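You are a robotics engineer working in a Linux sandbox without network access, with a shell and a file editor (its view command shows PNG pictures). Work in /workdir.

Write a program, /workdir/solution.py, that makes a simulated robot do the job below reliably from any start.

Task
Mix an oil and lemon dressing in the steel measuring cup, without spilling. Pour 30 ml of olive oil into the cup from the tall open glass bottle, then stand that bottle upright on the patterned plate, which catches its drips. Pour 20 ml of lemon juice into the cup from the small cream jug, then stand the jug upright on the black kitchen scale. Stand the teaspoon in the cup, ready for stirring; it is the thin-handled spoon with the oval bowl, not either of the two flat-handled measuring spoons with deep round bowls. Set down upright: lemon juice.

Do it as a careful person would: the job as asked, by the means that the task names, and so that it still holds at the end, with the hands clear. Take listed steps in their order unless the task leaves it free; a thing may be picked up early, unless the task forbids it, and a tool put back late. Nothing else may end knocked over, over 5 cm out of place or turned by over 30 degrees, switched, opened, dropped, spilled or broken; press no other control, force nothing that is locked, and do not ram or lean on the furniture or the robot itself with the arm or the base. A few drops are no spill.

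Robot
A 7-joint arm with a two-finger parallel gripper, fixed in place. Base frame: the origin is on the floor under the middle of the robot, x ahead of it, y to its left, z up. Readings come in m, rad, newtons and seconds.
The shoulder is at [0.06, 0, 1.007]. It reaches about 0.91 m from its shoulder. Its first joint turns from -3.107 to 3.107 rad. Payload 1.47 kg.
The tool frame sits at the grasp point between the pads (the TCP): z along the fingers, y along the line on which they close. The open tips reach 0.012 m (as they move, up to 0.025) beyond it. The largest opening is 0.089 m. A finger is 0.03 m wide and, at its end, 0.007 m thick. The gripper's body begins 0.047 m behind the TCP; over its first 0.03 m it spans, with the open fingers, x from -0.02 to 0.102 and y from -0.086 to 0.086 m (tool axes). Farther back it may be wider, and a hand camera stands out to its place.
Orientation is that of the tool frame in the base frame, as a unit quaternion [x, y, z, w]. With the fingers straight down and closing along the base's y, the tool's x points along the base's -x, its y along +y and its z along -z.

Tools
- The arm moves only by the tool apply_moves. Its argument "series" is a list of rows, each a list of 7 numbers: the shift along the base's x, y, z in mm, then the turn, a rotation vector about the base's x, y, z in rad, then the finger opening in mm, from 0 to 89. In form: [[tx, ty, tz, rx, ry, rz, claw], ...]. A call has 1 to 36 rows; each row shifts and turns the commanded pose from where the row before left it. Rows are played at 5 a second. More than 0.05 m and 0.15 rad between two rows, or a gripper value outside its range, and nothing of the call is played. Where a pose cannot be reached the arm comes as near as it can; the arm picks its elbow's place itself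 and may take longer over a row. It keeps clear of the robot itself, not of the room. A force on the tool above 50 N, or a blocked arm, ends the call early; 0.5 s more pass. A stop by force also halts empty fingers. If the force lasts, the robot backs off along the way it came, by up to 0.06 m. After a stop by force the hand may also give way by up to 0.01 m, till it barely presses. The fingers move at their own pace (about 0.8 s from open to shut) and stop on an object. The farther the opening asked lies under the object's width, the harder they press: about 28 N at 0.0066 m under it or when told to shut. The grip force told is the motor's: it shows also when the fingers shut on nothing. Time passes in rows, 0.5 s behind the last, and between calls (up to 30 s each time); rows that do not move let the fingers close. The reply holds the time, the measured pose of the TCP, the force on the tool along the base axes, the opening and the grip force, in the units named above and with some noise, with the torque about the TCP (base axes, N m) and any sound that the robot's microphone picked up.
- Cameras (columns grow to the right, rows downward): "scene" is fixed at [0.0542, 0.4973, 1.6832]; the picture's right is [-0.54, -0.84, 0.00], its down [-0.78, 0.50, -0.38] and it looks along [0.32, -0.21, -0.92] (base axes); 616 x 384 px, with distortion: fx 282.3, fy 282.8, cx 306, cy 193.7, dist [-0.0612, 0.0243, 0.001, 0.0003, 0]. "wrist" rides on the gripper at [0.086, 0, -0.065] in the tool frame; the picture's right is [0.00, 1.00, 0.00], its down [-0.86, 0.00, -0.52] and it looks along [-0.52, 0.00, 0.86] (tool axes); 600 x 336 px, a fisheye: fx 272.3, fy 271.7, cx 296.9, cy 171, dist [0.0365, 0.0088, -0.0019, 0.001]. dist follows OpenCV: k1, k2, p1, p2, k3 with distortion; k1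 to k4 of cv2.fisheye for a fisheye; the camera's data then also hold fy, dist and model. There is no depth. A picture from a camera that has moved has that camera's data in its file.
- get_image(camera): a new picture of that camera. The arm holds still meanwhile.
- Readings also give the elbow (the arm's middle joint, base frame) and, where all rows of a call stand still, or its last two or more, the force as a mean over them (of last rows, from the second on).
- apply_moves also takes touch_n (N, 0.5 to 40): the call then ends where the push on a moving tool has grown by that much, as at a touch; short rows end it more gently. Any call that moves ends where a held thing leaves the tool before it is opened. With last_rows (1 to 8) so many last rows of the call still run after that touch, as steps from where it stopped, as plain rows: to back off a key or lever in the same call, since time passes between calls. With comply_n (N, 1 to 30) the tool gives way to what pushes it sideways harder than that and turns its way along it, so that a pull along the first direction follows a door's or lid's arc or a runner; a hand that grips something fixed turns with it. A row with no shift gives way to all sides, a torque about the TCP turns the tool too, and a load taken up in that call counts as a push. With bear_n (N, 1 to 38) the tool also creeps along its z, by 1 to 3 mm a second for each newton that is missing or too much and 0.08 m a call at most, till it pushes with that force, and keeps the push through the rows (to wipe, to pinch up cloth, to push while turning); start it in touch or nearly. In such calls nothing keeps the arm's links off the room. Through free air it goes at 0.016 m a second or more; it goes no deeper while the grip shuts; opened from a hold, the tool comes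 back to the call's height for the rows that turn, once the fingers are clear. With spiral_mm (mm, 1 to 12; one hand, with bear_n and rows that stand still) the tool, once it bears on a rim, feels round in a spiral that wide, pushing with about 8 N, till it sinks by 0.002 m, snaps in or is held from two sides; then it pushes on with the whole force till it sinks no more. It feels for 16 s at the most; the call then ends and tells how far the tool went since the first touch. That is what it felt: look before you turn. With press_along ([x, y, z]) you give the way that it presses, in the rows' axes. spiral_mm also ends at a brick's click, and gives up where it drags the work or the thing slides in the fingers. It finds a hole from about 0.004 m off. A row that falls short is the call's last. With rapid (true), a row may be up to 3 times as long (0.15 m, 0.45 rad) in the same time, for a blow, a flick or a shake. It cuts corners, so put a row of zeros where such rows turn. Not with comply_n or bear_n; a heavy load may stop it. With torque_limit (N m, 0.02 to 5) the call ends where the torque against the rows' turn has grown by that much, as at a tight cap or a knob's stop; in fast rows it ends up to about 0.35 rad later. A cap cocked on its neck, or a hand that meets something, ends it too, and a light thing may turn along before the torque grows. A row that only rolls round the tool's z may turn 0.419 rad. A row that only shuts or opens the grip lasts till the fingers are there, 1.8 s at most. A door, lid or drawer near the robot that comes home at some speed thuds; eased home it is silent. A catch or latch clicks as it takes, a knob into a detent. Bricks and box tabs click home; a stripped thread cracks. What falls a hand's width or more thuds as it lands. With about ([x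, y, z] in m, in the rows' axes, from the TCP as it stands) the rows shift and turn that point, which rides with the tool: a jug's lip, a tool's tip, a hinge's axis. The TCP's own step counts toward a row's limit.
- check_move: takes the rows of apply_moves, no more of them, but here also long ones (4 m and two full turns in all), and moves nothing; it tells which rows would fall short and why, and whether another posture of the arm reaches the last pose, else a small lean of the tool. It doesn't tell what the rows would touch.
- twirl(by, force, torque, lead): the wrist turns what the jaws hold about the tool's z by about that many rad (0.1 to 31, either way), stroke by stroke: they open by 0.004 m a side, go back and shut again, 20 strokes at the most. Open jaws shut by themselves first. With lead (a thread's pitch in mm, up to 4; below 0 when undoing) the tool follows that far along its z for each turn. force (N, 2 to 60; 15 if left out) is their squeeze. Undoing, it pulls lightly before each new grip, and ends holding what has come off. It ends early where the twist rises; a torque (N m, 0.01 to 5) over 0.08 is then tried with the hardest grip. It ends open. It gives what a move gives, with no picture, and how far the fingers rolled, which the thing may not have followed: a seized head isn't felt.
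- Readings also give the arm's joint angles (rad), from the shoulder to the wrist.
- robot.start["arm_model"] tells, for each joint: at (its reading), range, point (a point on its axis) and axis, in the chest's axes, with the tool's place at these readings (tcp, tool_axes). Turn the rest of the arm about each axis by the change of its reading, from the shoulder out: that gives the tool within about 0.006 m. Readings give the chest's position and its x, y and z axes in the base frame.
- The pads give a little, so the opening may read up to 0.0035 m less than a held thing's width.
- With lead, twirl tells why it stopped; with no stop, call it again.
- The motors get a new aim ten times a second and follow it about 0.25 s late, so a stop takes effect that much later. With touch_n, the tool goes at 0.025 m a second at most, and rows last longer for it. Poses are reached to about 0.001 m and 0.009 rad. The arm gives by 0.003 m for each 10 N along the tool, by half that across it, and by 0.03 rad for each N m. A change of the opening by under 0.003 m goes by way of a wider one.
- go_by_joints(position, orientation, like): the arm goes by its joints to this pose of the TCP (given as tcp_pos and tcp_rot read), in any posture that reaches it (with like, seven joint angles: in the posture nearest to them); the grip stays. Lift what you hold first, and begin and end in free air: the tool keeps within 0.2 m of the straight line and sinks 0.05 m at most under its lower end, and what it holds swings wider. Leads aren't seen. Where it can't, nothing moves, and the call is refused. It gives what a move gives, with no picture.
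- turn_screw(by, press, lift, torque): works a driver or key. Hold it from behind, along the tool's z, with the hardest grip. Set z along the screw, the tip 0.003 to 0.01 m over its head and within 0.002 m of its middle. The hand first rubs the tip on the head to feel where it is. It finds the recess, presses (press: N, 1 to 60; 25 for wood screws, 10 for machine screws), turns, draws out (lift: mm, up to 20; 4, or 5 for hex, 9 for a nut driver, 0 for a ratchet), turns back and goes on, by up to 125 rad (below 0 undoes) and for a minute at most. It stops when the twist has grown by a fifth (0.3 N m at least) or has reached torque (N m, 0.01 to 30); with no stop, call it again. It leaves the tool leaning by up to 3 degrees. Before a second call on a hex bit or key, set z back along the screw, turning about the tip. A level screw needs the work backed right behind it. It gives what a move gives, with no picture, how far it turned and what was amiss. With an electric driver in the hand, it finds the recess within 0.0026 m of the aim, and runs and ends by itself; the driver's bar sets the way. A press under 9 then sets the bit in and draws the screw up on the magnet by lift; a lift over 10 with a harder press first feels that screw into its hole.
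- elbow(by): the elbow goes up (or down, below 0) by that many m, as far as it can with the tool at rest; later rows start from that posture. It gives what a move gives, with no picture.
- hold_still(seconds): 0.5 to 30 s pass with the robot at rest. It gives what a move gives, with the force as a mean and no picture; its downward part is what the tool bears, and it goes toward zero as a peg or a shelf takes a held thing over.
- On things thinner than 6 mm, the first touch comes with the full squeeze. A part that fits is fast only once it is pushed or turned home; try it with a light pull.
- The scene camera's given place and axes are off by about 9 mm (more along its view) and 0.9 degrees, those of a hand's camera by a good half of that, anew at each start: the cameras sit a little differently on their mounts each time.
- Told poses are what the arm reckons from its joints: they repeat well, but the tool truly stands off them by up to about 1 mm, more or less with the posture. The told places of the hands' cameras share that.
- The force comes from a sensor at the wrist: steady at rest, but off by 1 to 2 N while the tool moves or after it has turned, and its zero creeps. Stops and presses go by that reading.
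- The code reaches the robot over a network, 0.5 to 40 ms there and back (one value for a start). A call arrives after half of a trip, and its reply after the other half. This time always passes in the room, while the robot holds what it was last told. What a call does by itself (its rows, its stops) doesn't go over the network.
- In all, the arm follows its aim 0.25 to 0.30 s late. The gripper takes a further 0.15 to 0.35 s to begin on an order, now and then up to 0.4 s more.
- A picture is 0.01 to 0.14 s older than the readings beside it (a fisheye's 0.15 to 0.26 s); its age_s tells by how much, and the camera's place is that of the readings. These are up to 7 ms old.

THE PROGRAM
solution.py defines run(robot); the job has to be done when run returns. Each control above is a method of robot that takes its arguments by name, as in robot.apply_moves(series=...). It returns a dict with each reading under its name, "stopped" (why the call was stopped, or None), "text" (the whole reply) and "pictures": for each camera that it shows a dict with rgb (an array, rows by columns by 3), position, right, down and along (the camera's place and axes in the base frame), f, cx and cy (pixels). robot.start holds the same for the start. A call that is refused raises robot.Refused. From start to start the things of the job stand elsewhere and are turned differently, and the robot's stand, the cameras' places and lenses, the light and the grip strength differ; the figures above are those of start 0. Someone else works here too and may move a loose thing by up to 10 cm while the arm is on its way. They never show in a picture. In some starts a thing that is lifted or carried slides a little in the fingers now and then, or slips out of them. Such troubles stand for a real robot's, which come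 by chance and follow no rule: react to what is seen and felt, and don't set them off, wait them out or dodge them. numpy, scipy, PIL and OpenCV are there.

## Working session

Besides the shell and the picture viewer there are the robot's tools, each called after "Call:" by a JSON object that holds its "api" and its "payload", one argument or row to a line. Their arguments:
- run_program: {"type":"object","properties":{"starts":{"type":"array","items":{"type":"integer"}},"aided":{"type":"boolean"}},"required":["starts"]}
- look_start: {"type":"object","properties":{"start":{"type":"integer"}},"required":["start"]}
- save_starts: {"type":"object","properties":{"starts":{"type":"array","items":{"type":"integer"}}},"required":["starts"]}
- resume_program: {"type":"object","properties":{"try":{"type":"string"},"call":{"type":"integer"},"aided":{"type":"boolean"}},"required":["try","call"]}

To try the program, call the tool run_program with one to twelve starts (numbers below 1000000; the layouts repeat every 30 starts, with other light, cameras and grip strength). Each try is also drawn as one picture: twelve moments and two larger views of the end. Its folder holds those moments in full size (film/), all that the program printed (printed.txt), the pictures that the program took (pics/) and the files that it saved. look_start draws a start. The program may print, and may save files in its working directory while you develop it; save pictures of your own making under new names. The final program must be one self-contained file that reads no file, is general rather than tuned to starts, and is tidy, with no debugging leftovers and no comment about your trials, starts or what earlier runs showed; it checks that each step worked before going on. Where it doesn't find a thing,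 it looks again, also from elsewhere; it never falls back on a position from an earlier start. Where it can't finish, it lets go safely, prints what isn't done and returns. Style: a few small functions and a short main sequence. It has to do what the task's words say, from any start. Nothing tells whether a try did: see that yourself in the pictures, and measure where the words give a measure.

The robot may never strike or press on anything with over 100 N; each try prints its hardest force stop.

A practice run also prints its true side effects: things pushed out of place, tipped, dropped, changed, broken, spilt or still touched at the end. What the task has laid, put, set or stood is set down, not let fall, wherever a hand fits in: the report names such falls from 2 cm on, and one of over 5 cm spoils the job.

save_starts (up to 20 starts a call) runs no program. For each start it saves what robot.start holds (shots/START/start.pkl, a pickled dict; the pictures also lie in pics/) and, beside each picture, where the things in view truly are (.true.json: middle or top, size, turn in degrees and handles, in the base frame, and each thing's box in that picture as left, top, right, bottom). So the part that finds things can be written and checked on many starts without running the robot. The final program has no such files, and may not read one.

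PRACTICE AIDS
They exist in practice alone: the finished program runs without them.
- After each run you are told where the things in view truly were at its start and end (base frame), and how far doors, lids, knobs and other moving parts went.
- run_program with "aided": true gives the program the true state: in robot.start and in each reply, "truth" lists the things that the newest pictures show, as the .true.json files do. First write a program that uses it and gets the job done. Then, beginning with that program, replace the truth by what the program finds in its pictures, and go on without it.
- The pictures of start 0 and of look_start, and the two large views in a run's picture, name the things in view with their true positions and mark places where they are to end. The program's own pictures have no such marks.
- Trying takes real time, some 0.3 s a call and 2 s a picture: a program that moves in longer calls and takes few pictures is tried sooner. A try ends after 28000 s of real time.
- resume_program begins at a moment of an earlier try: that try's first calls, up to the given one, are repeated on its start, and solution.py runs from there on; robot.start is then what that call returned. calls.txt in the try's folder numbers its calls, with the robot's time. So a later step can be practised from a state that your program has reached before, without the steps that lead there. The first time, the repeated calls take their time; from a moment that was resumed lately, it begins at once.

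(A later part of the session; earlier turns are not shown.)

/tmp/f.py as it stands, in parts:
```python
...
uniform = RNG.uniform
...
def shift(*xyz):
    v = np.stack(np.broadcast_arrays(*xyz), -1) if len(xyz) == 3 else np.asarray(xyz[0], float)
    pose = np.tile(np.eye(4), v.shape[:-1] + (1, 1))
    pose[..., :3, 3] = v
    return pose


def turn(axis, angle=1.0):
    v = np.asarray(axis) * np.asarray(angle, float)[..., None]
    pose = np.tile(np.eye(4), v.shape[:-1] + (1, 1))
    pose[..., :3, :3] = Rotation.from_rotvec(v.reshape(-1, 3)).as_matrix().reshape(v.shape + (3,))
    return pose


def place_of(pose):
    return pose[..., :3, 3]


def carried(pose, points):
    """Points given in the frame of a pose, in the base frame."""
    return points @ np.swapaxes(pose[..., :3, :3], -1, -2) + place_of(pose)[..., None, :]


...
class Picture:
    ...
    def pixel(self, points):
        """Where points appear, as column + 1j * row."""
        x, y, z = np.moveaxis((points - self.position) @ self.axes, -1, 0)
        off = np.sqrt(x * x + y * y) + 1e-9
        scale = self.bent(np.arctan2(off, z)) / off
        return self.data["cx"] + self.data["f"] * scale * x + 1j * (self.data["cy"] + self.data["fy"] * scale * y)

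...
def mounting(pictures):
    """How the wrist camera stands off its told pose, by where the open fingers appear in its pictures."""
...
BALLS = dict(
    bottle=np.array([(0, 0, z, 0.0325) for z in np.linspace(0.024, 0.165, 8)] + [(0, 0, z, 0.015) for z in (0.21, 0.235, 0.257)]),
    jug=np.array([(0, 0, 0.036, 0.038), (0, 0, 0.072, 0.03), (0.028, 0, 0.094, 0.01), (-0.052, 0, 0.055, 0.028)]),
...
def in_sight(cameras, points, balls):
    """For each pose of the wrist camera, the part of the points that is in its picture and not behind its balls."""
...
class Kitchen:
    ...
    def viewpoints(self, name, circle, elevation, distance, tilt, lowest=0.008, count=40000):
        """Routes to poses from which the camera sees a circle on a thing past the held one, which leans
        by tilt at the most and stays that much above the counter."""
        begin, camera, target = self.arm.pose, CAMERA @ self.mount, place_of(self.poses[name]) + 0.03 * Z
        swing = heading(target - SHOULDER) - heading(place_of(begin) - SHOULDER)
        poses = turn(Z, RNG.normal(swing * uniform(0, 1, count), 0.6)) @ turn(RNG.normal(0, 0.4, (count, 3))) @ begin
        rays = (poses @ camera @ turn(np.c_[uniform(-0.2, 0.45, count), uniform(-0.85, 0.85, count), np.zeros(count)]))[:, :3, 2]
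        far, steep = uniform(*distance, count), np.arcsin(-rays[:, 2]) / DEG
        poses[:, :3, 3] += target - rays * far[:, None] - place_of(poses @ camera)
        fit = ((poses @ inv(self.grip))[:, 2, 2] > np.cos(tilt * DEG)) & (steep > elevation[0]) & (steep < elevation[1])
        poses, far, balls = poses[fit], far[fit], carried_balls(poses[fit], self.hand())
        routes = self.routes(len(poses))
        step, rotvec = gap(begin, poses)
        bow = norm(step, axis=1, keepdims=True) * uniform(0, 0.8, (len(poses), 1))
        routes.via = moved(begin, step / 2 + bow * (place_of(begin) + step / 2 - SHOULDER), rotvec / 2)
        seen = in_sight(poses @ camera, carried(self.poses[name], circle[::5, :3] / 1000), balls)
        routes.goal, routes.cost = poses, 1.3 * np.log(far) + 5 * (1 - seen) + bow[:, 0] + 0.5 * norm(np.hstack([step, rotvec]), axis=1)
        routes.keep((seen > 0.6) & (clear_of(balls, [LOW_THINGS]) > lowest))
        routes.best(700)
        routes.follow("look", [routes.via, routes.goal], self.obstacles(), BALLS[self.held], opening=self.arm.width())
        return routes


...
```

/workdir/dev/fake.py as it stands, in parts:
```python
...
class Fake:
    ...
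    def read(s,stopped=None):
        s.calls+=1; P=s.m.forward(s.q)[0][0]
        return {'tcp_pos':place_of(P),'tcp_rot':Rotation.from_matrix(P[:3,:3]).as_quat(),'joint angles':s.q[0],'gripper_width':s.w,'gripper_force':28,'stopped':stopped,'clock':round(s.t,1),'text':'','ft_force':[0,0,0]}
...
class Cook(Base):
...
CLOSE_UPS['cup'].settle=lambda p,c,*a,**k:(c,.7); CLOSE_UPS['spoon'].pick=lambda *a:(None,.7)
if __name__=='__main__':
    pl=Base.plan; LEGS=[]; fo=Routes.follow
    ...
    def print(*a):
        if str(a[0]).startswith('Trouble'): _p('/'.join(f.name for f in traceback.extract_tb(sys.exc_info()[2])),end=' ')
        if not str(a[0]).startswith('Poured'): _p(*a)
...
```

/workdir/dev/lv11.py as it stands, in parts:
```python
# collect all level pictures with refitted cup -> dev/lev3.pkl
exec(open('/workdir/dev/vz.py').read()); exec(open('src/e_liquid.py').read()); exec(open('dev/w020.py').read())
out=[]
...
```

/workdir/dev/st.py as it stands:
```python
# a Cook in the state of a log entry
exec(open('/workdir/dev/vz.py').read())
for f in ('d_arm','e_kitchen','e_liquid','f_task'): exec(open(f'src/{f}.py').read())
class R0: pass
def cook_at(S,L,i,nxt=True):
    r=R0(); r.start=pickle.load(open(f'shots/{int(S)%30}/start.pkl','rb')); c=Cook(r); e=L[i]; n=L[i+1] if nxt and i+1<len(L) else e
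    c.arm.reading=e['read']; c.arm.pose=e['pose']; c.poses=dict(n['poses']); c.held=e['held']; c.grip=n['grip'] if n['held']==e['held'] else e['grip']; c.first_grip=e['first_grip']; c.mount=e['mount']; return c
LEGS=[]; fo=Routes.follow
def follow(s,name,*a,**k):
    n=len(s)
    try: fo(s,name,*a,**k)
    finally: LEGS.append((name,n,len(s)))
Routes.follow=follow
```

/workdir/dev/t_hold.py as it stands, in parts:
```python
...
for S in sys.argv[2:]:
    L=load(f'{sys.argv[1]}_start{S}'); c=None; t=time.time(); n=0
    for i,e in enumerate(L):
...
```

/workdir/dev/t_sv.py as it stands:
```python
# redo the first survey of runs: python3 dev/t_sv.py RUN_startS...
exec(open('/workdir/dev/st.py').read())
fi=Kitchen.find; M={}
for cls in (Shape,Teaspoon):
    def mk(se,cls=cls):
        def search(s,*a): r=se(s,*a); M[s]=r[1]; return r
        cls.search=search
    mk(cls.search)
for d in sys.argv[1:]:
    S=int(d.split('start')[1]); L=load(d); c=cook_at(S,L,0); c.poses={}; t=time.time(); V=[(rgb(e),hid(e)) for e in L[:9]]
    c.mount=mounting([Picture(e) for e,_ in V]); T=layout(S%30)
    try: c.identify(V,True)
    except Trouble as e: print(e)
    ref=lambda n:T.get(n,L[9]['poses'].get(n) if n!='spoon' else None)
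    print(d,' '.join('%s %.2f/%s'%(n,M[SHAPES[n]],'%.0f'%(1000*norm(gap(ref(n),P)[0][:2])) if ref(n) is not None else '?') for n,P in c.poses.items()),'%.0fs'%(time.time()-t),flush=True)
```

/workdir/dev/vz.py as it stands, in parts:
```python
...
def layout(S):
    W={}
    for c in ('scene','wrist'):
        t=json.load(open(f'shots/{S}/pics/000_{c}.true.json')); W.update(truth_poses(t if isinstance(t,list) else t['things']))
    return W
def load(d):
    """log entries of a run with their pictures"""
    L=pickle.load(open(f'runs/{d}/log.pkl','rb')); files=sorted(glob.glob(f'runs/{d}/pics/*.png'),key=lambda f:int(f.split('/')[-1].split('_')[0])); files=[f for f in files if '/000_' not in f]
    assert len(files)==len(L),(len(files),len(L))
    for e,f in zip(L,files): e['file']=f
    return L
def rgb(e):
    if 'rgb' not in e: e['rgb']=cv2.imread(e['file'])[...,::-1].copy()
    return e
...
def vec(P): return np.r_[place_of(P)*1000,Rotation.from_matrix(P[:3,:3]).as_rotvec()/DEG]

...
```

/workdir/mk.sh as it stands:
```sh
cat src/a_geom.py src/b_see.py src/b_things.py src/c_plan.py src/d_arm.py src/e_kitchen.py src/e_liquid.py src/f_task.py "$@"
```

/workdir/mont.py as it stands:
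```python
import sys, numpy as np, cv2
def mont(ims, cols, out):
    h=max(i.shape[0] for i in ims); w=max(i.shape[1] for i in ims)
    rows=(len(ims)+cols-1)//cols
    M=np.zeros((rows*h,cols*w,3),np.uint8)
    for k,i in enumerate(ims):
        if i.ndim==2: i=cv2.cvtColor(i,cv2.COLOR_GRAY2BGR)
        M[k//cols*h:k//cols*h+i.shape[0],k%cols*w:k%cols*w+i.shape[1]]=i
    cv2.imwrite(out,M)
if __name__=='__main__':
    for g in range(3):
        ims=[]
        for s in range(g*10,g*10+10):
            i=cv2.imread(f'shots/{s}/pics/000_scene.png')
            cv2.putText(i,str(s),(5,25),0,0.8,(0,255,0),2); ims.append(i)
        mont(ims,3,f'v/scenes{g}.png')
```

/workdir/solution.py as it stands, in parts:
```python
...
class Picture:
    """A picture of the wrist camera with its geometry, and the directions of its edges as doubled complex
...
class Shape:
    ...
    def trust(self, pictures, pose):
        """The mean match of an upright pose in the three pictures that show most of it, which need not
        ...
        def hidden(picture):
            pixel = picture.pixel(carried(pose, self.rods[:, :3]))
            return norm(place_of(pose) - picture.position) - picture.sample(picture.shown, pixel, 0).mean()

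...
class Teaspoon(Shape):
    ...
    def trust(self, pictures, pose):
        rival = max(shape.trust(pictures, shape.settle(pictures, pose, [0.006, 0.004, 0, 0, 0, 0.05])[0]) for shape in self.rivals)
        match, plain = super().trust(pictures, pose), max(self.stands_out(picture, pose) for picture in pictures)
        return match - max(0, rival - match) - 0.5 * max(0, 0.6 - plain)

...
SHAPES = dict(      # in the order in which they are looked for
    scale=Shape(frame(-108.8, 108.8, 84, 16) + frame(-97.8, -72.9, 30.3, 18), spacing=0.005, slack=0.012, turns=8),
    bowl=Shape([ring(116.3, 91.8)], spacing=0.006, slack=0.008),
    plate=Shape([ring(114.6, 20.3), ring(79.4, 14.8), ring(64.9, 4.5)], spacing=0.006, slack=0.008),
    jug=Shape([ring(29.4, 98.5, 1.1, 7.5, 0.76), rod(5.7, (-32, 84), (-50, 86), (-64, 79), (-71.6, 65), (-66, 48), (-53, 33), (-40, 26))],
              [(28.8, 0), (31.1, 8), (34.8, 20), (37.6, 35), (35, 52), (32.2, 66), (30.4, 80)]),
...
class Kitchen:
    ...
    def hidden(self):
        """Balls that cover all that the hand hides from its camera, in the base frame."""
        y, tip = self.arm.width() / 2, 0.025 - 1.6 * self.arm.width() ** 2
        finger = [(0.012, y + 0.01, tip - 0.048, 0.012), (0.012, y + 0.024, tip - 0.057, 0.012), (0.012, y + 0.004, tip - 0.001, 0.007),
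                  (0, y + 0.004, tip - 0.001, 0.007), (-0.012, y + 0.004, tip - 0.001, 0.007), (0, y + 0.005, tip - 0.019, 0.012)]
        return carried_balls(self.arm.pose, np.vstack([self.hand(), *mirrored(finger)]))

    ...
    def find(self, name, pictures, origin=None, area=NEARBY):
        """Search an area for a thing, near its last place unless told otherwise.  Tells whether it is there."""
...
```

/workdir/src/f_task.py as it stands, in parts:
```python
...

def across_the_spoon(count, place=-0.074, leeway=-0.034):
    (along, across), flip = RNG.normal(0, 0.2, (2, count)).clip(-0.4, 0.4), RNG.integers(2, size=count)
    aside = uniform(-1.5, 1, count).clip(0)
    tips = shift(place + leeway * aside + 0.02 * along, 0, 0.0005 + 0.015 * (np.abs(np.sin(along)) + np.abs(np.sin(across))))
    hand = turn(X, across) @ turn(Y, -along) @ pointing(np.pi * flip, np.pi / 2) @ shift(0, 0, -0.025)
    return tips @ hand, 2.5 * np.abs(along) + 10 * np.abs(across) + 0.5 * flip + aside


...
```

```bash
cd /workdir && cat > /tmp/ed.py <<'EOF'
def sub(f,a,b,n=1):
    s=open(f).read(); assert s.count(a)==n,(f,a,s.count(a)); open(f,'w').write(s.replace(a,b))
K='src/e_kitchen.py'
sub(K,'''        rays = (poses @ camera @ turn(np.c_[uniform(-0.2, 0.45, count), uniform(-0.85, 0.85, count), np.zeros(count)]))[:, :3, 2]
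''','''        aims = np.c_[uniform(-0.2, 0.45, count), 0.92 * np.sin(uniform(-1.6, 1.6, count)), np.zeros(count)]     # mostly to the sides
        rays = (poses @ camera @ turn(aims))[:, :3, 2]
''')
sub(K,'seen > 0.6','seen > 0.5')
sub('src/f_task.py','leeway=-0.034','leeway=-0.026')
EOF
python3 /tmp/ed.py; sh mk.sh dev/fake.py > /tmp/f.py; (MOUNT='(0,0,.017)' SLIDE=.15 OMP_NUM_THREADS=1 python3 /tmp/f.py 0 6 16 3 > /tmp/f1.txt 2>&1 &)
MOUNT='(0,0,0)' SLIDE=.15 OMP_NUM_THREADS=1 python3 /tmp/f.py 19 20 21 24 2>&1 | cut -c1-200;  cat /tmp/f1.txt | cut -c1-200
```

```text
    release bottle pivot 5 lean 0
    pick_up/take free 0.25 cost 4.40
   TURN
    release jug pivot 5 lean 2
END 19 robot 314 s, 163 calls, 62 pics, cpu 67 29.2 20.1 5 4 s1.00 207/54 s1.00 220/61
END 20 robot 270 s, 138 calls, 54 pics, cpu 41 30.0 22.1 5 3 s1.00 244/54 s1.00 224/60
    release jug pivot 18 lean 0
END 21 robot 275 s, 140 calls, 54 pics, cpu 36 29.9 20.1 3 5 s1.00 228/54 s1.00 227/56
    release jug pivot 21 lean 8
END 24 robot 300 s, 154 calls, 58 pics, cpu 40 29.3 18.7 5 5 s1.00 256/60 s1.00 190/58
{'pick_up/take': 8.7, 'take/line_up': 6.8, 'pour/find_again': 6.0, 'attempt/pour': 5.3, 'pour/dose': 0.6, 'set_down/find_again': 3.5, 'set_down/put': 2.4, 'stand_spoon/find_again': 2.5, 'stand_spoon/s
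    release bottle pivot 3 lean 0
    release jug pivot 11 lean 4
END 0 robot 262 s, 129 calls, 52 pics, cpu 61 29.0 21.0 4 3 s0.67 269/55 s0.52 220/57
    release bottle pivot 4 lean 0
END 6 robot 297 s, 155 calls, 58 pics, cpu 42 30.2 19.8 5 5 s1.00 248/55 s0.55 218/53
    release bottle pivot 6 lean 0
   PLAN FAIL pick_up/take [('before', 17), ('grasp', 1), ('before', 20), ('grasp', 1)]
   TURN
    release jug pivot 10 lean 4
END 16 robot 321 s, 164 calls, 62 pics, cpu 45 29.5 19.7 5 4 s1.00 264/52 s0.73 210/59

   PLAN FAIL pour/find_again [('pour', 207), ('unpoise', 127), ('to_rest', 1500), ('leave', 360)]
attempt/pour/find_again/plan/plan Trouble: the arm has no clear way.
   RESURVEY
   PLAN FAIL pour/dose [('pour', 94), ('unpoise', 39), ('to_rest', 1500), ('leave', 455)]
   PLAN FAIL pour/find_again [('leave', 455), ('look', 1), ('look', 1), ('look', 1)]
   PLAN FAIL pour/find_again [('look', 1), ('look', 1), ('look', 4), ('look', 2)]
attempt/pour/find_again/plan/plan Trouble: the arm has no clear way.
   RESURVEY
   PLAN FAIL pour/find_again [('pour', 230), ('unpoise', 155), ('to_rest', 1500), ('leave', 171)]
   PLAN FAIL pour/find_again [('pour', 230), ('unpoise', 155), ('to_rest', 1500), ('leave', 171)]
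attempt/pour/find_again/plan/plan Trouble: the arm has no clear way.
   RESURVEY
   PLAN FAIL pour/dose [('pour', 60), ('unpoise', 44), ('to_rest', 1500), ('leave', 223)]
   PLAN FAIL pour/find_again [('leave', 223), ('look', 6), ('look', 6), ('look', 5)]
   PLAN FAIL pour/find_again [('look', 5), ('look', 7), ('look', 5), ('look', 4)]
attempt/pour/find_again/plan/plan Trouble: the arm has no clear way.
   RESURVEY
   PLAN FAIL pour/dose [('pour', 283), ('unpoise', 179), ('to_rest', 1500), ('leave', 201)]
   PLAN FAIL pour/find_again [('leave', 201), ('look', 1), ('look', 2), ('look', 3)]
   PLAN FAIL pour/find_again [('look', 3), ('look', 2), ('look', 1), ('look', 3)]
attempt/pour/find_again/plan/plan Trouble: the arm has no clear way.
   RESURVEY
   PLAN FAIL pour/find_again [('pour', 255), ('unpoise', 176), ('to_rest', 1500), ('leave', 243)]
   PLAN FAIL pour/find_again [('unpoise', 176), ('to_rest', 1500), ('leave', 243), ('look', 3)]
attempt/pour/find_again/plan/plan Trouble: the arm has no clear way.
Not done: pour the oil; stand the bottle on the plate; pour the lemon juice; stand the jug on the scale; stand the teaspoon in the cup.
END 3 robot 359 s, 198 calls, 99 pics, cpu 82 0.0 0.0 0 0 s0.86 s0.70 s1.00
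{'pick_up/take': 24.4, 'take/line_up': 20.8, 'pour/find_again': 14.5, 'let_go/put': 8.8, 'attempt/pour': 10.7, 'pour/dose': 0.4}
```

```bash
cd /workdir; pgrep -fa f.py; tail -5 /tmp/f1.txt | tr -d '\0' | cut -c1-200; cat > /tmp/ed.py <<'EOF'
def sub(f,a,b,n=1):
    s=open(f).read(); assert s.count(a)==n,(f,a,s.count(a)); open(f,'w').write(s.replace(a,b))
K='src/e_kitchen.py'
sub(K,'''        seen = in_sight(poses @ camera, carried(self.poses[name], circle[::5, :3] / 1000), balls)
''','''        seen, middle = (in_sight(poses @ camera, carried(self.poses[name], circle[::5, :3] * part / 1000), balls) for part in (1, 0.45))
''')
sub(K,'(seen > 0.5)','(middle == 1)')
sub(K,'(0, 0, z, 0.0325)','(0, 0, z, 0.0315)')
sub(K,'''        """Routes to poses from which the camera sees a circle on a thing past the held one, which leans
        by tilt at the most and stays that much above the counter."""''','''        """Routes to poses from which the camera sees a circle on a thing, or at least its middle, past the
        held one, which leans by tilt at the most and stays that much above the counter."""''')
sub('dev/vz.py','z,.0325','z,.0315')
EOF
python3 /tmp/ed.py; sh mk.sh dev/fake.py > /tmp/f.py; (MOUNT='(0,0,.017)' SLIDE=.15 OMP_NUM_THREADS=1 python3 /tmp/f.py 3 6 0 > /tmp/f2.txt 2>&1 &)
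MOUNT='(-.006,0.004,0.01)' SLIDE=.15 OMP_NUM_THREADS=1 python3 /tmp/f.py 25 3 27 2>&1 | cut -c1-200; sleep 10; cat /tmp/f2.txt | cut -c1-200
```

```text
   PLAN FAIL pour/find_again [('unpoise', 176), ('to_rest', 1500), ('leave', 243), ('look', 3)]
attempt/pour/find_again/plan/plan Trouble: the arm has no clear way.
Not done: pour the oil; stand the bottle on the plate; pour the lemon juice; stand the jug on the scale; stand the teaspoon in the cup.
END 3 robot 359 s, 198 calls, 99 pics, cpu 82 0.0 0.0 0 0 s0.86 s0.70 s1.00
{'pick_up/take': 24.4, 'take/line_up': 20.8, 'pour/find_again': 14.5, 'let_go/put': 8.8, 'attempt/pour': 10.7, 'pour/dose': 0.4}
    release bottle pivot 6 lean 0
   PLAN FAIL pick_up/take [('lift', 1), ('to_cup', 1500), ('poise', 84), ('pour', 21)]
   TURN
    release jug pivot 14 lean 4
END 25 robot 369 s, 198 calls, 68 pics, cpu 55 29.6 20.3 6 6 s1.00 254/53 s0.56 205/57
    release bottle pivot 10 lean 0
    pick_up/take free 0.41 cost 2.57
END 3 robot 282 s, 141 calls, 54 pics, cpu 41 30.8 20.3 4 4 s1.00 231/55 s0.60 215/59
   PLAN FAIL pick_up/take [('lift', 324), ('to_cup', 1500), ('poise', 634), ('pour', 156)]
   TURN
END 27 robot 315 s, 159 calls, 62 pics, cpu 52 29.2 19.1 4 5 s1.00 234/53 s0.97 199/60
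{'pick_up/take': 14.0, 'take/line_up': 7.8, 'pour/find_again': 6.1, 'attempt/pour': 5.3, 'pour/dose': 0.6, 'set_down/find_again': 3.5, 'set_down/put': 2.9, 'turn_jug/turn_jug': 3.4, 'turn_jug/take': 1
    release bottle pivot 5 lean 0
    pick_up/take free 0.42 cost 2.65
    release jug pivot 7 lean 0
END 3 robot 340 s, 168 calls, 62 pics, cpu 39 29.8 19.1 7 5 s0.78 274/58 s0.42 212/55
    release bottle pivot 8 lean 0
    release jug pivot 4 lean 0
END 6 robot 306 s, 151 calls, 58 pics, cpu 48 29.9 20.9 5 4 s0.82 239/50 s0.48 s1.00 244/55 s1.00 206/54
    release bottle pivot 3 lean 1
    release jug pivot 5 lean 3
END 0 robot 295 s, 152 calls, 58 pics, cpu 39 30.8 18.8 7 3 s0.77 240/57 s0.56 218/59
{'pick_up/take': 8.8, 'take/line_up': 6.7, 'pour/find_again': 5.8, 'attempt/pour': 4.9, 'pour/dose': 0.5, 'set_down/find_again': 3.5, 'set_down/put': 2.5, 'stand_spoon/find_again': 2.1, 'stand_spoon/s
```

```bash
cd /workdir && sh mk.sh > solution.py && python3 - <<'EOF'
import ast,re,collections
s=open('solution.py').read(); t=ast.parse(s)
names=collections.Counter(re.findall(r'[A-Za-z_]\w*',s))
defs=[n.name for n in ast.walk(t) if isinstance(n,(ast.FunctionDef,ast.ClassDef))]+[x.id for n in t.body if isinstance(n,ast.Assign) for tg in n.targets for x in ast.walk(tg) if isinstance(x,ast.Name)]
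print('unused',[d for d in defs if names[d]<2],'lines',s.count('\n'),'longest',max(map(len,s.split('\n'))))
print([l for l in s.split('\n') if re.search(r'open\(|pickle|print\(|truth',l)])
EOF
python3 -m pyflakes solution.py 2>&1 | head; cat > /tmp/a.py <<'EOF'
exec(open('/workdir/dev/st.py').read())
# real pictures through the changed find()
for d,i,n in [('022_96',15,'cup'),('022_96',34,'cup'),('022_90',17,'cup'),('022_71',72,'spoon'),('022_71',11,'bottle'),('022_71',27,'bottle'),('022_90',60,'bottle'),('022_97',54,'bottle'),('022_90',86,'jug')]:
    S=d.split('_')[1]; L=load(d.replace('_','_start')); c=cook_at(S,L,i,False); e=L[i]; rgb(e); c.grip=L[i+1]['grip'] if e['held'] else c.grip
    p=Picture(e,c.mount,c.hidden()); b=c.poses[n]; ok=c.find(n,[p]); print(d,i,n,ok,vec(inv(b)@c.poses[n]).round(1),'%.2f'%SHAPES[n].trust([p],c.poses[n]),flush=True)
EOF
(OMP_NUM_THREADS=1 python3 dev/t_sv.py 022_start97 &  OMP_NUM_THREADS=1 python3 /tmp/a.py; wait)
```

```text
unused ['__str__', '__len__', '__post_init__'] lines 1395 longest 157
['                print(f"Trouble: {trouble}.")', '    print(f"Poured about {oil.poured.mean():.0f} ml of oil and {juice.poured.mean():.0f} ml of lemon juice.")', '        print("Not done: " + "; ".join(step[0] for step in steps) + ".")']
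python3.13: No module named pyflakes
022_96 15 cup True [ 1.9 -2.6  0.   0.   0.   1.3] 0.35
022_96 34 cup True [ 2.3 -1.5  0.   0.   0.   4.6] 0.40
022_90 17 cup True [-1.   1.4 -0.   0.   0.  -7.4] 0.46
022_71 72 spoon True [-0.6 -0.  -0.   0.   0.   0.4] 0.71
022_71 11 bottle True [-0.4  0.9  0.   0.   0.  -0. ] 0.39
022_71 27 bottle True [ 0.4 -4.1  0.   0.   0.  -0. ] 0.38
022_90 60 bottle True [ 0.6 -1.4  0.   0.   0.  -0. ] 0.36
022_97 54 bottle True [ 0.2 -3.4  0.   0.   0.   0. ] 0.39
022_90 86 jug True [ 0.3 -0.2  0.   0.   0.  -0.3] 0.69
022_start97 scale 0.80/3 bowl 0.46/1 plate 0.65/2 jug 0.58/1 cup 0.55/3 salt 0.57/1 bottle 0.74/0 spoon 0.26/2 98s
```

```bash
cd /workdir && rm -rf src_old8 && cp -r src src_old8 && cp solution.py clean023.py
```

```text
(no output)
```

Call:
{"api": "run_program", "payload": {
  "starts": [79,80,81,84,85,72,73,120,126,82,87,75]
}}

```text
start 79: the program ran to its end; ended at 448 s after 212 calls; force stops 0; side effects: none; picture: runs/023_start79/film.png
truly, at the start (base frame, m): olive oil bottle middle [0.458, -0.298, 1.034], turned -63.0 degrees; steel measuring cup middle [0.352, 0.122, 0.932], turned -34.0 degrees; salad plate middle [0.728, 0.258, 0.911], turned -170.0 degrees; lemon juice jug middle [0.484, 0.194, 0.95], turned 96.0 degrees; kitchen scale pan top [0.945, 0.0, 0.918], turned -90.0 degrees; teaspoon middle [0.513, -0.063, 0.907], turned -59.0 degrees
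truly, at the end (base frame, m): olive oil bottle middle [0.732, 0.263, 1.039], turned -19.0 degrees; steel measuring cup middle [0.352, 0.122, 0.932], turned -34.0 degrees; salad plate middle [0.728, 0.258, 0.911], turned -170.0 degrees; lemon juice jug middle [0.931, -0.014, 0.968], turned -100.0 degrees; kitchen scale pan top [0.945, 0.0, 0.918], turned -90.0 degrees; teaspoon middle [0.351, 0.135, 0.953], turned -58.0 degrees
truly, parts that move: top drawer slides from 0 (shut) to 475 (open) mm: 0 at the start, 0 to 0 on the way, 0 at the end; kitchen scale tare button slides from 0 (shut) to 2 (open) mm: -0 at the start, -0 to -0 on the way, -0 at the end; second drawer slides from 0 (shut) to 475 (open) mm: 0 at the start, 0 to 0 on the way, 0 at the end
Poured about 29 ml of oil and 20 ml of lemon juice.

start 80: the program ran to its end; ended at 498 s after 224 calls; force stops 0; side effects: none; picture: runs/023_start80/film.png
truly, at the start (base frame, m): olive oil bottle middle [0.527, 0.073, 1.034], turned 67.0 degrees; steel measuring cup middle [0.304, 0.198, 0.932], turned 119.0 degrees; salad plate middle [0.245, 0.845, 0.911], turned 141.0 degrees; lemon juice jug middle [0.183, 0.461, 0.95], turned -26.0 degrees; kitchen scale pan top [0.543, 0.698, 0.918], turned -45.0 degrees; teaspoon middle [0.473, 0.352, 0.907], turned 87.0 degrees
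truly, at the end (base frame, m): olive oil bottle middle [0.249, 0.819, 1.039], turned 86.0 degrees; steel measuring cup middle [0.304, 0.198, 0.932], turned 119.0 degrees; salad plate middle [0.245, 0.845, 0.911], turned 141.0 degrees; lemon juice jug middle [0.539, 0.664, 0.968], turned -68.0 degrees; kitchen scale pan top [0.543, 0.698, 0.918], turned -45.0 degrees; teaspoon middle [0.31, 0.189, 0.953], turned 118.0 degrees; big measuring spoon middle [0.356, 0.443, 0.909], turned -45.0 degrees; small measuring spoon middle [0.398, 0.486, 0.906], turned -45.0 degrees
truly, parts that move: kitchen scale tare button slides from 0 (shut) to 2 (open) mm: -0 at the start, -0 to -0 on the way, -0 at the end
Poured about 29 ml of oil and 19 ml of lemon juice.

start 81: the program ran to its end; ended at 474 s after 227 calls; force stops 0; side effects: none; picture: runs/023_start81/film.png
truly, at the start (base frame, m): olive oil bottle middle [0.402, -0.214, 1.034], turned 112.0 degrees; steel measuring cup middle [0.397, -0.072, 0.932], turned -119.0 degrees; salad plate middle [0.654, 0.17, 0.911], turned -90.0 degrees; lemon juice jug middle [0.448, 0.249, 0.95], turned -37.0 degrees; kitchen scale pan top [0.882, -0.05, 0.918], turned -90.0 degrees; teaspoon middle [0.671, -0.313, 0.907], turned -34.0 degrees
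truly, at the end (base frame, m): olive oil bottle middle [0.652, 0.173, 1.039], turned 91.0 degrees; steel measuring cup middle [0.397, -0.072, 0.932], turned -119.0 degrees; salad plate middle [0.654, 0.17, 0.911], turned -90.0 degrees; lemon juice jug middle [0.861, -0.08, 0.968], turned -112.0 degrees; kitchen scale pan top [0.882, -0.05, 0.918], turned -90.0 degrees; teaspoon middle [0.363, -0.09, 0.953], turned 13.0 degrees; big measuring spoon middle [0.569, -0.098, 0.909], turned -90.0 degrees; small measuring spoon middle [0.629, -0.097, 0.906], turned -90.0 degrees; kitchen scale tare button middle [0.778, -0.105, 0.919], slid to -0.0 (shut 0.0, open 0.002); radish sprout middle [0.679, -0.481, 0.914], turned -152.0 degrees
truly, parts that move: kitchen scale tare button slides from 0 (shut) to 2 (open) mm: -0 at the start, -0 to -0 on the way, -0 at the end; top drawer slides from 0 (shut) to 475 (open) mm: 0 at the start, 0 to 0 on the way, 0 at the end
Poured about 29 ml of oil and 19 ml of lemon juice.

start 84: the program ran to its end; ended at 436 s after 203 calls; force stops 0; side effects: none; picture: runs/023_start84/film.png
truly, at the start (base frame, m): olive oil bottle middle [0.548, 0.117, 1.034], turned 176.0 degrees; steel measuring cup middle [0.25, 0.185, 0.932], turned -48.0 degrees; salad plate middle [0.306, 0.605, 0.911], turned -148.0 degrees; lemon juice jug middle [0.11, 0.434, 0.95], turned -154.0 degrees; kitchen scale pan top [0.702, 0.54, 0.918], turned -45.0 degrees; teaspoon middle [0.658, 0.158, 0.907], turned -45.0 degrees
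truly, at the end (base frame, m): olive oil bottle middle [0.307, 0.603, 1.039], turned -144.0 degrees; steel measuring cup middle [0.25, 0.185, 0.932], turned -48.0 degrees; salad plate middle [0.306, 0.605, 0.911], turned -148.0 degrees; lemon juice jug middle [0.677, 0.539, 0.968], turned 144.0 degrees; kitchen scale pan top [0.702, 0.54, 0.918], turned -45.0 degrees; teaspoon middle [0.243, 0.194, 0.953], turned -49.0 degrees
truly, parts that move: kitchen scale tare button slides from 0 (shut) to 2 (open) mm: -0 at the start, -0 to -0 on the way, -0 at the end; top drawer slides from 0 (shut) to 475 (open) mm: 0 at the start, 0 to 0 on the way, 0 at the end
Poured about 30 ml of oil and 19 ml of lemon juice.

start 85: the program ran to its end; ended at 596 s after 265 calls; force stops 0; side effects: none; picture: runs/023_start85/film.png
truly, at the start (base frame, m): olive oil bottle middle [0.017, -0.356, 1.034], turned -98.0 degrees; steel measuring cup middle [0.145, -0.284, 0.932], turned -55.0 degrees; salad plate middle [0.577, -0.221, 0.911], turned 144.0 degrees; lemon juice jug middle [0.467, -0.012, 0.95], turned -97.0 degrees; kitchen scale pan top [0.527, -0.527, 0.918], turned -135.0 degrees; teaspoon middle [0.159, -0.562, 0.907], turned -51.0 degrees; big measuring spoon middle [0.272, -0.339, 0.909], turned -135.0 degrees; small measuring spoon middle [0.315, -0.381, 0.906], turned -135.0 degrees
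truly, at the end (base frame, m): olive oil bottle middle [0.578, -0.222, 1.039], turned -83.0 degrees; steel measuring cup middle [0.145, -0.284, 0.932], turned -55.0 degrees; salad plate middle [0.577, -0.22, 0.911], turned 144.0 degrees; lemon juice jug middle [0.518, -0.533, 0.968], turned -108.0 degrees; kitchen scale pan top [0.527, -0.527, 0.918], turned -135.0 degrees; teaspoon middle [0.129, -0.306, 0.953], turned 30.0 degrees; big measuring spoon middle [0.272, -0.339, 0.909], turned -135.0 degrees; small measuring spoon middle [0.315, -0.381, 0.906], turned -135.0 degrees; kitchen scale tare button middle [0.414, -0.492, 0.919], slid to -0.0 (shut 0.0, open 0.002)
truly, parts that move: kitchen scale tare button slides from 0 (shut) to 2 (open) mm: -0 at the start, -0 to -0 on the way, -0 at the end; top drawer slides from 0 (shut) to 475 (open) mm: 0 at the start, 0 to 0 on the way, 0 at the end; second drawer slides from 0 (shut) to 475 (open) mm: 0 at the start, 0 to 0 on the way, 0 at the end
Trouble: the arm stopped: stopped in row 5: the held thing left the tool; the commanded pose is now the measured one.
Trouble: the spoon is not where it seemed to be.
Poured about 30 ml of oil and 20 ml of lemon juice.

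start 72: the program ran to its end; ended at 411 s after 196 calls; force stops 0; side effects: none; picture: runs/023_start72/film.png
truly, at the start (base frame, m): olive oil bottle middle [0.345, -0.265, 1.034], turned -162.0 degrees; steel measuring cup middle [0.458, -0.141, 0.932], turned 82.0 degrees; salad plate middle [0.728, 0.196, 0.911], turned 144.0 degrees; lemon juice jug middle [0.399, 0.094, 0.95], turned -148.0 degrees; kitchen scale pan top [0.878, -0.074, 0.918], turned -90.0 degrees; teaspoon middle [0.626, -0.357, 0.907], turned -145.0 degrees; big measuring spoon middle [0.565, -0.122, 0.909], turned -90.0 degrees; small measuring spoon middle [0.625, -0.121, 0.906], turned -90.0 degrees
truly, at the end (base frame, m): olive oil bottle middle [0.726, 0.199, 1.039], turned -130.0 degrees; steel measuring cup middle [0.458, -0.141, 0.932], turned 82.0 degrees; salad plate middle [0.728, 0.196, 0.911], turned 144.0 degrees; lemon juice jug middle [0.861, -0.085, 0.968], turned -119.0 degrees; kitchen scale pan top [0.878, -0.074, 0.918], turned -90.0 degrees; teaspoon middle [0.473, -0.103, 0.953], turned -115.0 degrees; big measuring spoon middle [0.565, -0.122, 0.909], turned -90.0 degrees; small measuring spoon middle [0.625, -0.121, 0.906], turned -90.0 degrees; kitchen scale tare button middle [0.774, -0.129, 0.919], slid to -0.0 (shut 0.0, open 0.002)
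truly, parts that move: kitchen scale tare button slides from 0 (shut) to 2 (open) mm: -0 at the start, -0 to -0 on the way, -0 at the end
Poured about 30 ml of oil and 20 ml of lemon juice.

start 73: the program ran to its end; ended at 422 s after 198 calls; force stops 0; side effects: none; picture: runs/023_start73/film.png
truly, at the start (base frame, m): olive oil bottle middle [0.303, -0.439, 1.034], turned 31.0 degrees; steel measuring cup middle [0.401, -0.241, 0.932], turned 34.0 degrees; salad plate middle [0.736, 0.296, 0.911], turned 76.0 degrees; lemon juice jug middle [0.434, 0.395, 0.95], turned 72.0 degrees; kitchen scale pan top [0.878, 0.009, 0.918], turned -90.0 degrees; teaspoon middle [0.656, -0.214, 0.907], turned -97.0 degrees
truly, at the end (base frame, m): olive oil bottle middle [0.739, 0.295, 1.039], turned 70.0 degrees; steel measuring cup middle [0.401, -0.241, 0.932], turned 34.0 degrees; salad plate middle [0.736, 0.296, 0.911], turned 76.0 degrees; lemon juice jug middle [0.867, 0.025, 0.968], turned 92.0 degrees; kitchen scale pan top [0.878, 0.009, 0.918], turned -90.0 degrees; teaspoon middle [0.426, -0.209, 0.953], turned -114.0 degrees; big measuring spoon middle [0.565, -0.039, 0.909], turned -90.0 degrees; small measuring spoon middle [0.625, -0.038, 0.906], turned -90.0 degrees; salt dish middle [0.78, -0.14, 0.923], turned -90.0 degrees; radish sprout middle [0.675, -0.422, 0.914], turned -152.0 degrees; kitchen scale tare button middle [0.774, -0.046, 0.919], slid to -0.0 (shut 0.0, open 0.002); grey bowl middle [0.675, -0.461, 0.946], turned -90.0 degrees; lettuce leaf middle [0.645, -0.471, 0.918], turned -82.0 degrees; pak choi leaf middle [0.707, -0.44, 0.911], turned 141.0 degrees
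truly, parts that move: kitchen scale tare button slides from 0 (shut) to 2 (open) mm: -0 at the start, -0 to -0 on the way, -0 at the end; top drawer slides from 0 (shut) to 475 (open) mm: 0 at the start, 0 to 0 on the way, 0 at the end
Poured about 29 ml of oil and 19 ml of lemon juice.

start 120: the program ran to its end; ended at 840 s after 369 calls; force stops 0; side effects: none; picture: runs/023_start120/film.png
truly, at the start (base frame, m): olive oil bottle middle [0.443, 0.084, 1.034], turned 69.0 degrees; steel measuring cup middle [0.352, 0.181, 0.932], turned -59.0 degrees; salad plate middle [0.317, 0.667, 0.911], turned 120.0 degrees; lemon juice jug middle [0.047, 0.535, 0.95], turned -116.0 degrees; kitchen scale pan top [0.582, 0.582, 0.918], turned -45.0 degrees; teaspoon middle [0.59, 0.236, 0.907], turned -127.0 degrees; big measuring spoon middle [0.394, 0.327, 0.909], turned -45.0 degrees; small measuring spoon middle [0.436, 0.37, 0.906], turned -45.0 degrees
truly, at the end (base frame, m): olive oil bottle middle [0.318, 0.666, 1.039], turned 117.0 degrees; steel measuring cup middle [0.352, 0.181, 0.932], turned -59.0 degrees; salad plate middle [0.317, 0.667, 0.911], turned 120.0 degrees; lemon juice jug middle [0.558, 0.569, 0.968], turned -164.0 degrees; kitchen scale pan top [0.582, 0.582, 0.918], turned -45.0 degrees; teaspoon middle [0.363, 0.197, 0.955], turned -77.0 degrees; big measuring spoon middle [0.394, 0.327, 0.909], turned -45.0 degrees; small measuring spoon middle [0.436, 0.37, 0.906], turned -45.0 degrees
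truly, parts that move: kitchen scale tare button slides from 0 (shut) to 2 (open) mm: -0 at the start, -0 to -0 on the way, -0 at the end; top drawer slides from 0 (shut) to 475 (open) mm: 0 at the start, 0 to 0 on the way, 0 at the end
Trouble: the bottle has slid too far in the fingers.
Trouble: the bottle has slid too far in the fingers.
Trouble: the bottle has slid too far in the fingers.
Poured about 29 ml of oil and 19 ml of lemon juice.

start 126: the program ran to its end; ended at 419 s after 198 calls; force stops 0; side effects: none; picture: runs/023_start126/film.png
truly, at the start (base frame, m): olive oil bottle middle [0.438, -0.352, 1.034], turned 37.0 degrees; steel measuring cup middle [0.427, -0.138, 0.932], turned -58.0 degrees; salad plate middle [0.733, 0.312, 0.911], turned -3.0 degrees; lemon juice jug middle [0.438, 0.151, 0.95], turned -147.0 degrees; kitchen scale pan top [0.878, 0.024, 0.918], turned -90.0 degrees; teaspoon middle [0.615, -0.222, 0.907], turned -150.0 degrees; big measuring spoon middle [0.565, -0.024, 0.909], turned -90.0 degrees; small measuring spoon middle [0.625, -0.023, 0.906], turned -90.0 degrees
truly, at the end (base frame, m): olive oil bottle middle [0.735, 0.309, 1.039], turned 83.0 degrees; steel measuring cup middle [0.427, -0.138, 0.932], turned -58.0 degrees; salad plate middle [0.733, 0.312, 0.911], turned -3.0 degrees; lemon juice jug middle [0.864, 0.042, 0.968], turned 101.0 degrees; kitchen scale pan top [0.878, 0.024, 0.918], turned -90.0 degrees; teaspoon middle [0.444, -0.126, 0.953], turned -105.0 degrees; big measuring spoon middle [0.565, -0.024, 0.909], turned -90.0 degrees; small measuring spoon middle [0.625, -0.023, 0.906], turned -90.0 degrees; kitchen scale tare button middle [0.774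, -0.031, 0.919], slid to -0.0 (shut 0.0, open 0.002); salt dish middle [0.78, -0.14, 0.923], turned -90.0 degrees; radish sprout middle [0.675, -0.407, 0.914], turned -152.0 degrees; lettuce leaf middle [0.645, -0.456, 0.918], turned -82.0 degrees; grey bowl middle [0.675, -0.446, 0.946], turned -90.0 degrees
truly, parts that move: kitchen scale tare button slides from 0 (shut) to 2 (open) mm: -0 at the start, -0 to -0 on the way, -0 at the end
Poured about 29 ml of oil and 19 ml of lemon juice.

start 82: the program ran to its end; ended at 484 s after 221 calls; force stops 0; side effects: none; picture: runs/023_start82/film.png
truly, at the start (base frame, m): olive oil bottle middle [0.53, 0.127, 1.034], turned 104.0 degrees; steel measuring cup middle [0.297, 0.254, 0.932], turned -138.0 degrees; salad plate middle [0.252, 0.592, 0.911], turned 140.0 degrees; lemon juice jug middle [0.02, 0.504, 0.95], turned 149.0 degrees; kitchen scale pan top [0.57, 0.571, 0.918], turned -45.0 degrees; teaspoon middle [0.585, 0.373, 0.907], turned -127.0 degrees; big measuring spoon middle [0.383, 0.316, 0.909], turned -45.0 degrees; small measuring spoon middle [0.425, 0.359, 0.906], turned -45.0 degrees
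truly, at the end (base frame, m): olive oil bottle middle [0.258, 0.586, 1.039], turned 148.0 degrees; steel measuring cup middle [0.297, 0.254, 0.932], turned -138.0 degrees; salad plate middle [0.252, 0.592, 0.911], turned 140.0 degrees; lemon juice jug middle [0.547, 0.561, 0.968], turned -172.0 degrees; kitchen scale pan top [0.57, 0.571, 0.918], turned -45.0 degrees; teaspoon middle [0.273, 0.266, 0.953], turned -58.0 degrees; big measuring spoon middle [0.383, 0.316, 0.909], turned -45.0 degrees; small measuring spoon middle [0.425, 0.359, 0.906], turned -45.0 degrees; kitchen scale tare button middle [0.536, 0.458, 0.919], slid to -0.0 (shut 0.0, open 0.002)
truly, parts that move: kitchen scale tare button slides from 0 (shut) to 2 (open) mm: -0 at the start, -0 to -0 on the way, -0 at the end; top drawer slides from 0 (shut) to 475 (open) mm: 0 at the start, 0 to 0 on the way, 0 at the end; second drawer slides from 0 (shut) to 475 (open) mm: 0 at the start, 0 to 0 on the way, 0 at the end
Poured about 29 ml of oil and 19 ml of lemon juice.

start 87: the program ran to its end; ended at 468 s after 224 calls; force stops 0; side effects: none; picture: runs/023_start87/film.png
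truly, at the start (base frame, m): olive oil bottle middle [0.431, -0.246, 1.034], turned 49.0 degrees; steel measuring cup middle [0.333, -0.105, 0.932], turned 6.0 degrees; salad plate middle [0.594, 0.224, 0.911], turned 7.0 degrees; lemon juice jug middle [0.311, 0.341, 0.95], turned 67.0 degrees; kitchen scale pan top [0.773, 0.0, 0.918], turned -90.0 degrees; teaspoon middle [0.693, -0.234, 0.907], turned -103.0 degrees; big measuring spoon middle [0.46, -0.048, 0.909], turned -90.0 degrees; small measuring spoon middle [0.52, -0.047, 0.906], turned -90.0 degrees
truly, at the end (base frame, m): olive oil bottle middle [0.595, 0.222, 1.039], turned 112.0 degrees; steel measuring cup middle [0.333, -0.105, 0.932], turned 6.0 degrees; salad plate middle [0.594, 0.224, 0.911], turned 7.0 degrees; lemon juice jug middle [0.75, 0.006, 0.968], turned 160.0 degrees; kitchen scale pan top [0.773, 0.0, 0.918], turned -90.0 degrees; teaspoon middle [0.36, -0.072, 0.958], turned -110.0 degrees; big measuring spoon middle [0.46, -0.048, 0.909], turned -90.0 degrees; small measuring spoon middle [0.52, -0.047, 0.906], turned -90.0 degrees; kitchen scale tare button middle [0.669, -0.055, 0.919], slid to -0.0 (shut 0.0, open 0.002)
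truly, parts that move: kitchen scale tare button slides from 0 (shut) to 2 (open) mm: -0 at the start, -0 to -0 on the way, -0 at the end; top drawer slides from 0 (shut) to 475 (open) mm: 0 at the start, 0 to 0 on the way, 0 at the end; second drawer slides from 0 (shut) to 475 (open) mm: 0 at the start, 0 to 0 on the way, 0 at the end
Poured about 30 ml of oil and 20 ml of lemon juice.

start 75: the program ran to its end; ended at 768 s after 333 calls; force stops 0; side effects: none; picture: runs/023_start75/film.png
truly, at the start (base frame, m): olive oil bottle middle [0.35, -0.22, 1.034], turned -174.0 degrees; steel measuring cup middle [0.488, -0.215, 0.932], turned -91.0 degrees; salad plate middle [0.705, 0.372, 0.911], turned -87.0 degrees; lemon juice jug middle [0.338, 0.3, 0.95], turned 39.0 degrees; kitchen scale pan top [0.878, 0.021, 0.918], turned -90.0 degrees; teaspoon middle [0.748, -0.25, 0.907], turned 2.0 degrees
truly, at the end (base frame, m): olive oil bottle middle [0.705, 0.369, 1.039], turned -142.0 degrees; steel measuring cup middle [0.488, -0.215, 0.932], turned -91.0 degrees; salad plate middle [0.705, 0.372, 0.911], turned -87.0 degrees; lemon juice jug middle [0.878, 0.005, 0.968], turned -59.0 degrees; kitchen scale pan top [0.878, 0.021, 0.918], turned -90.0 degrees; teaspoon middle [0.468, -0.247, 0.953], turned 37.0 degrees; big measuring spoon middle [0.565, -0.027, 0.909], turned -90.0 degrees; radish sprout middle [0.675, -0.41, 0.914], turned -152.0 degrees; grey bowl middle [0.675, -0.449, 0.946], turned -90.0 degrees; lettuce leaf middle [0.645, -0.459, 0.918], turned -82.0 degrees; small measuring spoon middle [0.625, -0.026, 0.906], turned -90.0 degrees; pak choi leaf middle [0.707, -0.428, 0.911], turned 141.0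 degrees; pak choi leaf middle [0.664, -0.483, 0.911], turned -13.0 degrees; cress sprig middle [0.706, -0.474, 0.917], turned 57.0 degrees
truly, parts that move: kitchen scale tare button slides from 0 (shut) to 2 (open) mm: -0 at the start, -0 to -0 on the way, -0 at the end; top drawer slides from 0 (shut) to 475 (open) mm: 0 at the start, 0 to 0 on the way, 0 at the end; ceiling light switch turns from -7 (shut) to 7 (open) degrees: 7 at the start, 7 to 7 on the way, 7 at the end; cupboard light switch turns from -7 (shut) to 7 (open) degrees: 7 at the start, 7 to 7 on the way, 7 at the end
Trouble: the arm has no clear way.
Trouble: the arm has no clear way.
Trouble: the spoon is not where it seemed to be.
Trouble: the arm has no clear way.
Trouble: the spoon is not where it seemed to be.
Poured about 29 ml of oil and 19 ml of lemon juice.
```

```bash
cd /workdir; ls runs/023_start79/pics | head -4; cat runs/023_start79/pics/$(ls runs/023_start79/pics | grep json | tail -1) | head -c 600; cat > dev/disp2.py <<'EOF'
# scale displays of a clean run: python3 dev/disp2.py RUN START...
exec(open('/workdir/dev/vz.py').read())
def pics(d):
    F=sorted([f for f in glob.glob(f'runs/{d}/pics/*wrist*.png') if '/000_' not in f],key=lambda f:int(f.split('/')[-1].split('_')[0]))
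    return [dict(json.load(open(f[:-4]+'.json')),file=f) for f in F]
if __name__=='__main__':
  rows=[]
  for S in sys.argv[2:]:
    L=pics(f'{sys.argv[1]}_start{S}'); ims=[]; c=[]; P=layout(int(S)%30)['scale']; mount=mounting([Picture(rgb(e)) for e in L[:9]])
    jug=None
    for i,e in list(enumerate(L))[::-1]:
        if i<len(L)-(45 if S in('75','85') else 11): break
        p=Picture(rgb(e),mount); m=place_of(P@shift(-.085,0,.018)); ray=m-p.position; px=p.pixel(m)
        if 25<px.real<575 and 20<px.imag<316 and ray@p.axes[:,2]>0: c.append((norm(ray)**2/-ray[2],i))
    for _,i in sorted(c)[:3]:
            e=L[i]; p=Picture(e,mount)
            y,x=np.meshgrid(np.linspace(.05,-.05,150),np.linspace(-.061,-.109,70))
            px=p.pixel(carried(P,np.dstack([x,y,0*x+.018]).reshape(-1,3))).reshape(x.shape)
            im=cv2.remap(e['rgb'][...,::-1].copy(),px.real.astype('f4'),px.imag.astype('f4'),cv2.INTER_CUBIC)
            cv2.putText(im,'%s:%d'%(S,i),(2,10),0,0.4,(0,255,0),1); ims.append(im)
    while len(ims)<3: ims.append(np.zeros((70,150,3),'u1'))
    rows.append(np.hstack(ims)); print(S,len(L),vec(mount).round(1))
  while len(rows)%3: rows.append(rows[0]*0)
  cv2.imwrite('v/s.png',np.vstack([np.hstack(rows[i:i+3]) for i in range(0,len(rows),3)]))
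EOF
python3 dev/disp2.py 023 79 80 81 84 85 72 73 120 126 82 87 75
```

```text
000_scene.json
000_scene.png
000_wrist.json
000_wrist.png
{"position": [0.3626, 0.1181, 1.319], "right": [-0.139, -0.9902, 0.0108], "down": [-0.9902, 0.1388, -0.0129], "along": [0.0113, -0.0125, -0.9998], "f": 272.3, "cx": 296.9, "cy": 171.0, "fy": 271.7, "dist": [0.0365, 0.0088, -0.0019, 0.001], "model": "fisheye", "age_s": 0.232}79 62 [ 7.  -1.  -4.7  0.  -0.  -0. ]
80 63 [-3.5  1.4  3.5 -0.  -0.1 -0. ]
81 65 [ 3.8  0.3 -9.5  0.1  0.1  0.1]
84 58 [ 5.4 -3.4  1.7  0.   0.1 -0. ]
85 82 [ 3.1 -0.   2.2 -0.   0.1  0.1]
72 56 [-4.3  5.3  4.5  0.   0.   0.1]
73 56 [-2.7  4.6 -1.5 -0.   0.   0.1]
120 116 [-5.6 -1.9 15.1  0.  -0.1  0.1]
126 56 [ 2.7  4.   2.5 -0.  -0.  -0.1]
82 64 [ 0.   3.4  4.7 -0.  -0.  -0.1]
87 62 [-1.2  1.7 -6.8  0.  -0.  -0. ]
75 111 [-4.9 -5.3  4.2  0.1  0.  -0.1]
```

View /workdir/v/s.png

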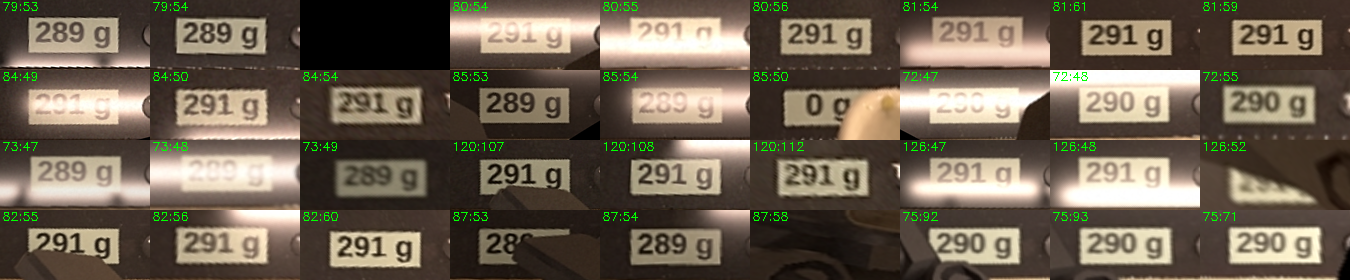

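```bash
cd /workdir; cat > dev/px.py <<'EOF'
# plain pictures of a clean run: python3 dev/px.py cols scale 023_120:1,2
import sys,glob,cv2,numpy as np
c,k=int(sys.argv[1]),float(sys.argv[2]); ims=[]
for a in sys.argv[3:]:
    d,ii=a.split(':'); F=sorted([f for f in glob.glob(f"runs/{d.replace('_','_start')}/pics/*wrist*.png") if '/000_' not in f],key=lambda f:int(f.split('/')[-1].split('_')[0]))
    for i in eval('[*'+ii+']') if 'range' in ii else map(int,ii.split(',')):
        im=cv2.resize(cv2.imread(F[i]),None,fx=k,fy=k,interpolation=cv2.INTER_AREA); cv2.putText(im,'%s %d'%(d,i),(5,14),0,0.45,(0,255,255),1); ims.append(im)
while len(ims)%c: ims.append(ims[0]*0)
cv2.imwrite('v/s.png',np.vstack([np.hstack(ims[i:i+c]) for i in range(0,len(ims),c)]))
EOF
python3 dev/px.py 6 0.43 '023_120:[*range(11,19),*range(27,38),*range(46,57)]'; cp v/s.png v/s1.png;  python3 dev/px.py 6 0.43 '023_75:[*range(44,54),*range(58,62),*range(69,74),*range(81,85),*range(91,96),*range(103,111)]'
```

```text
(no output)
```

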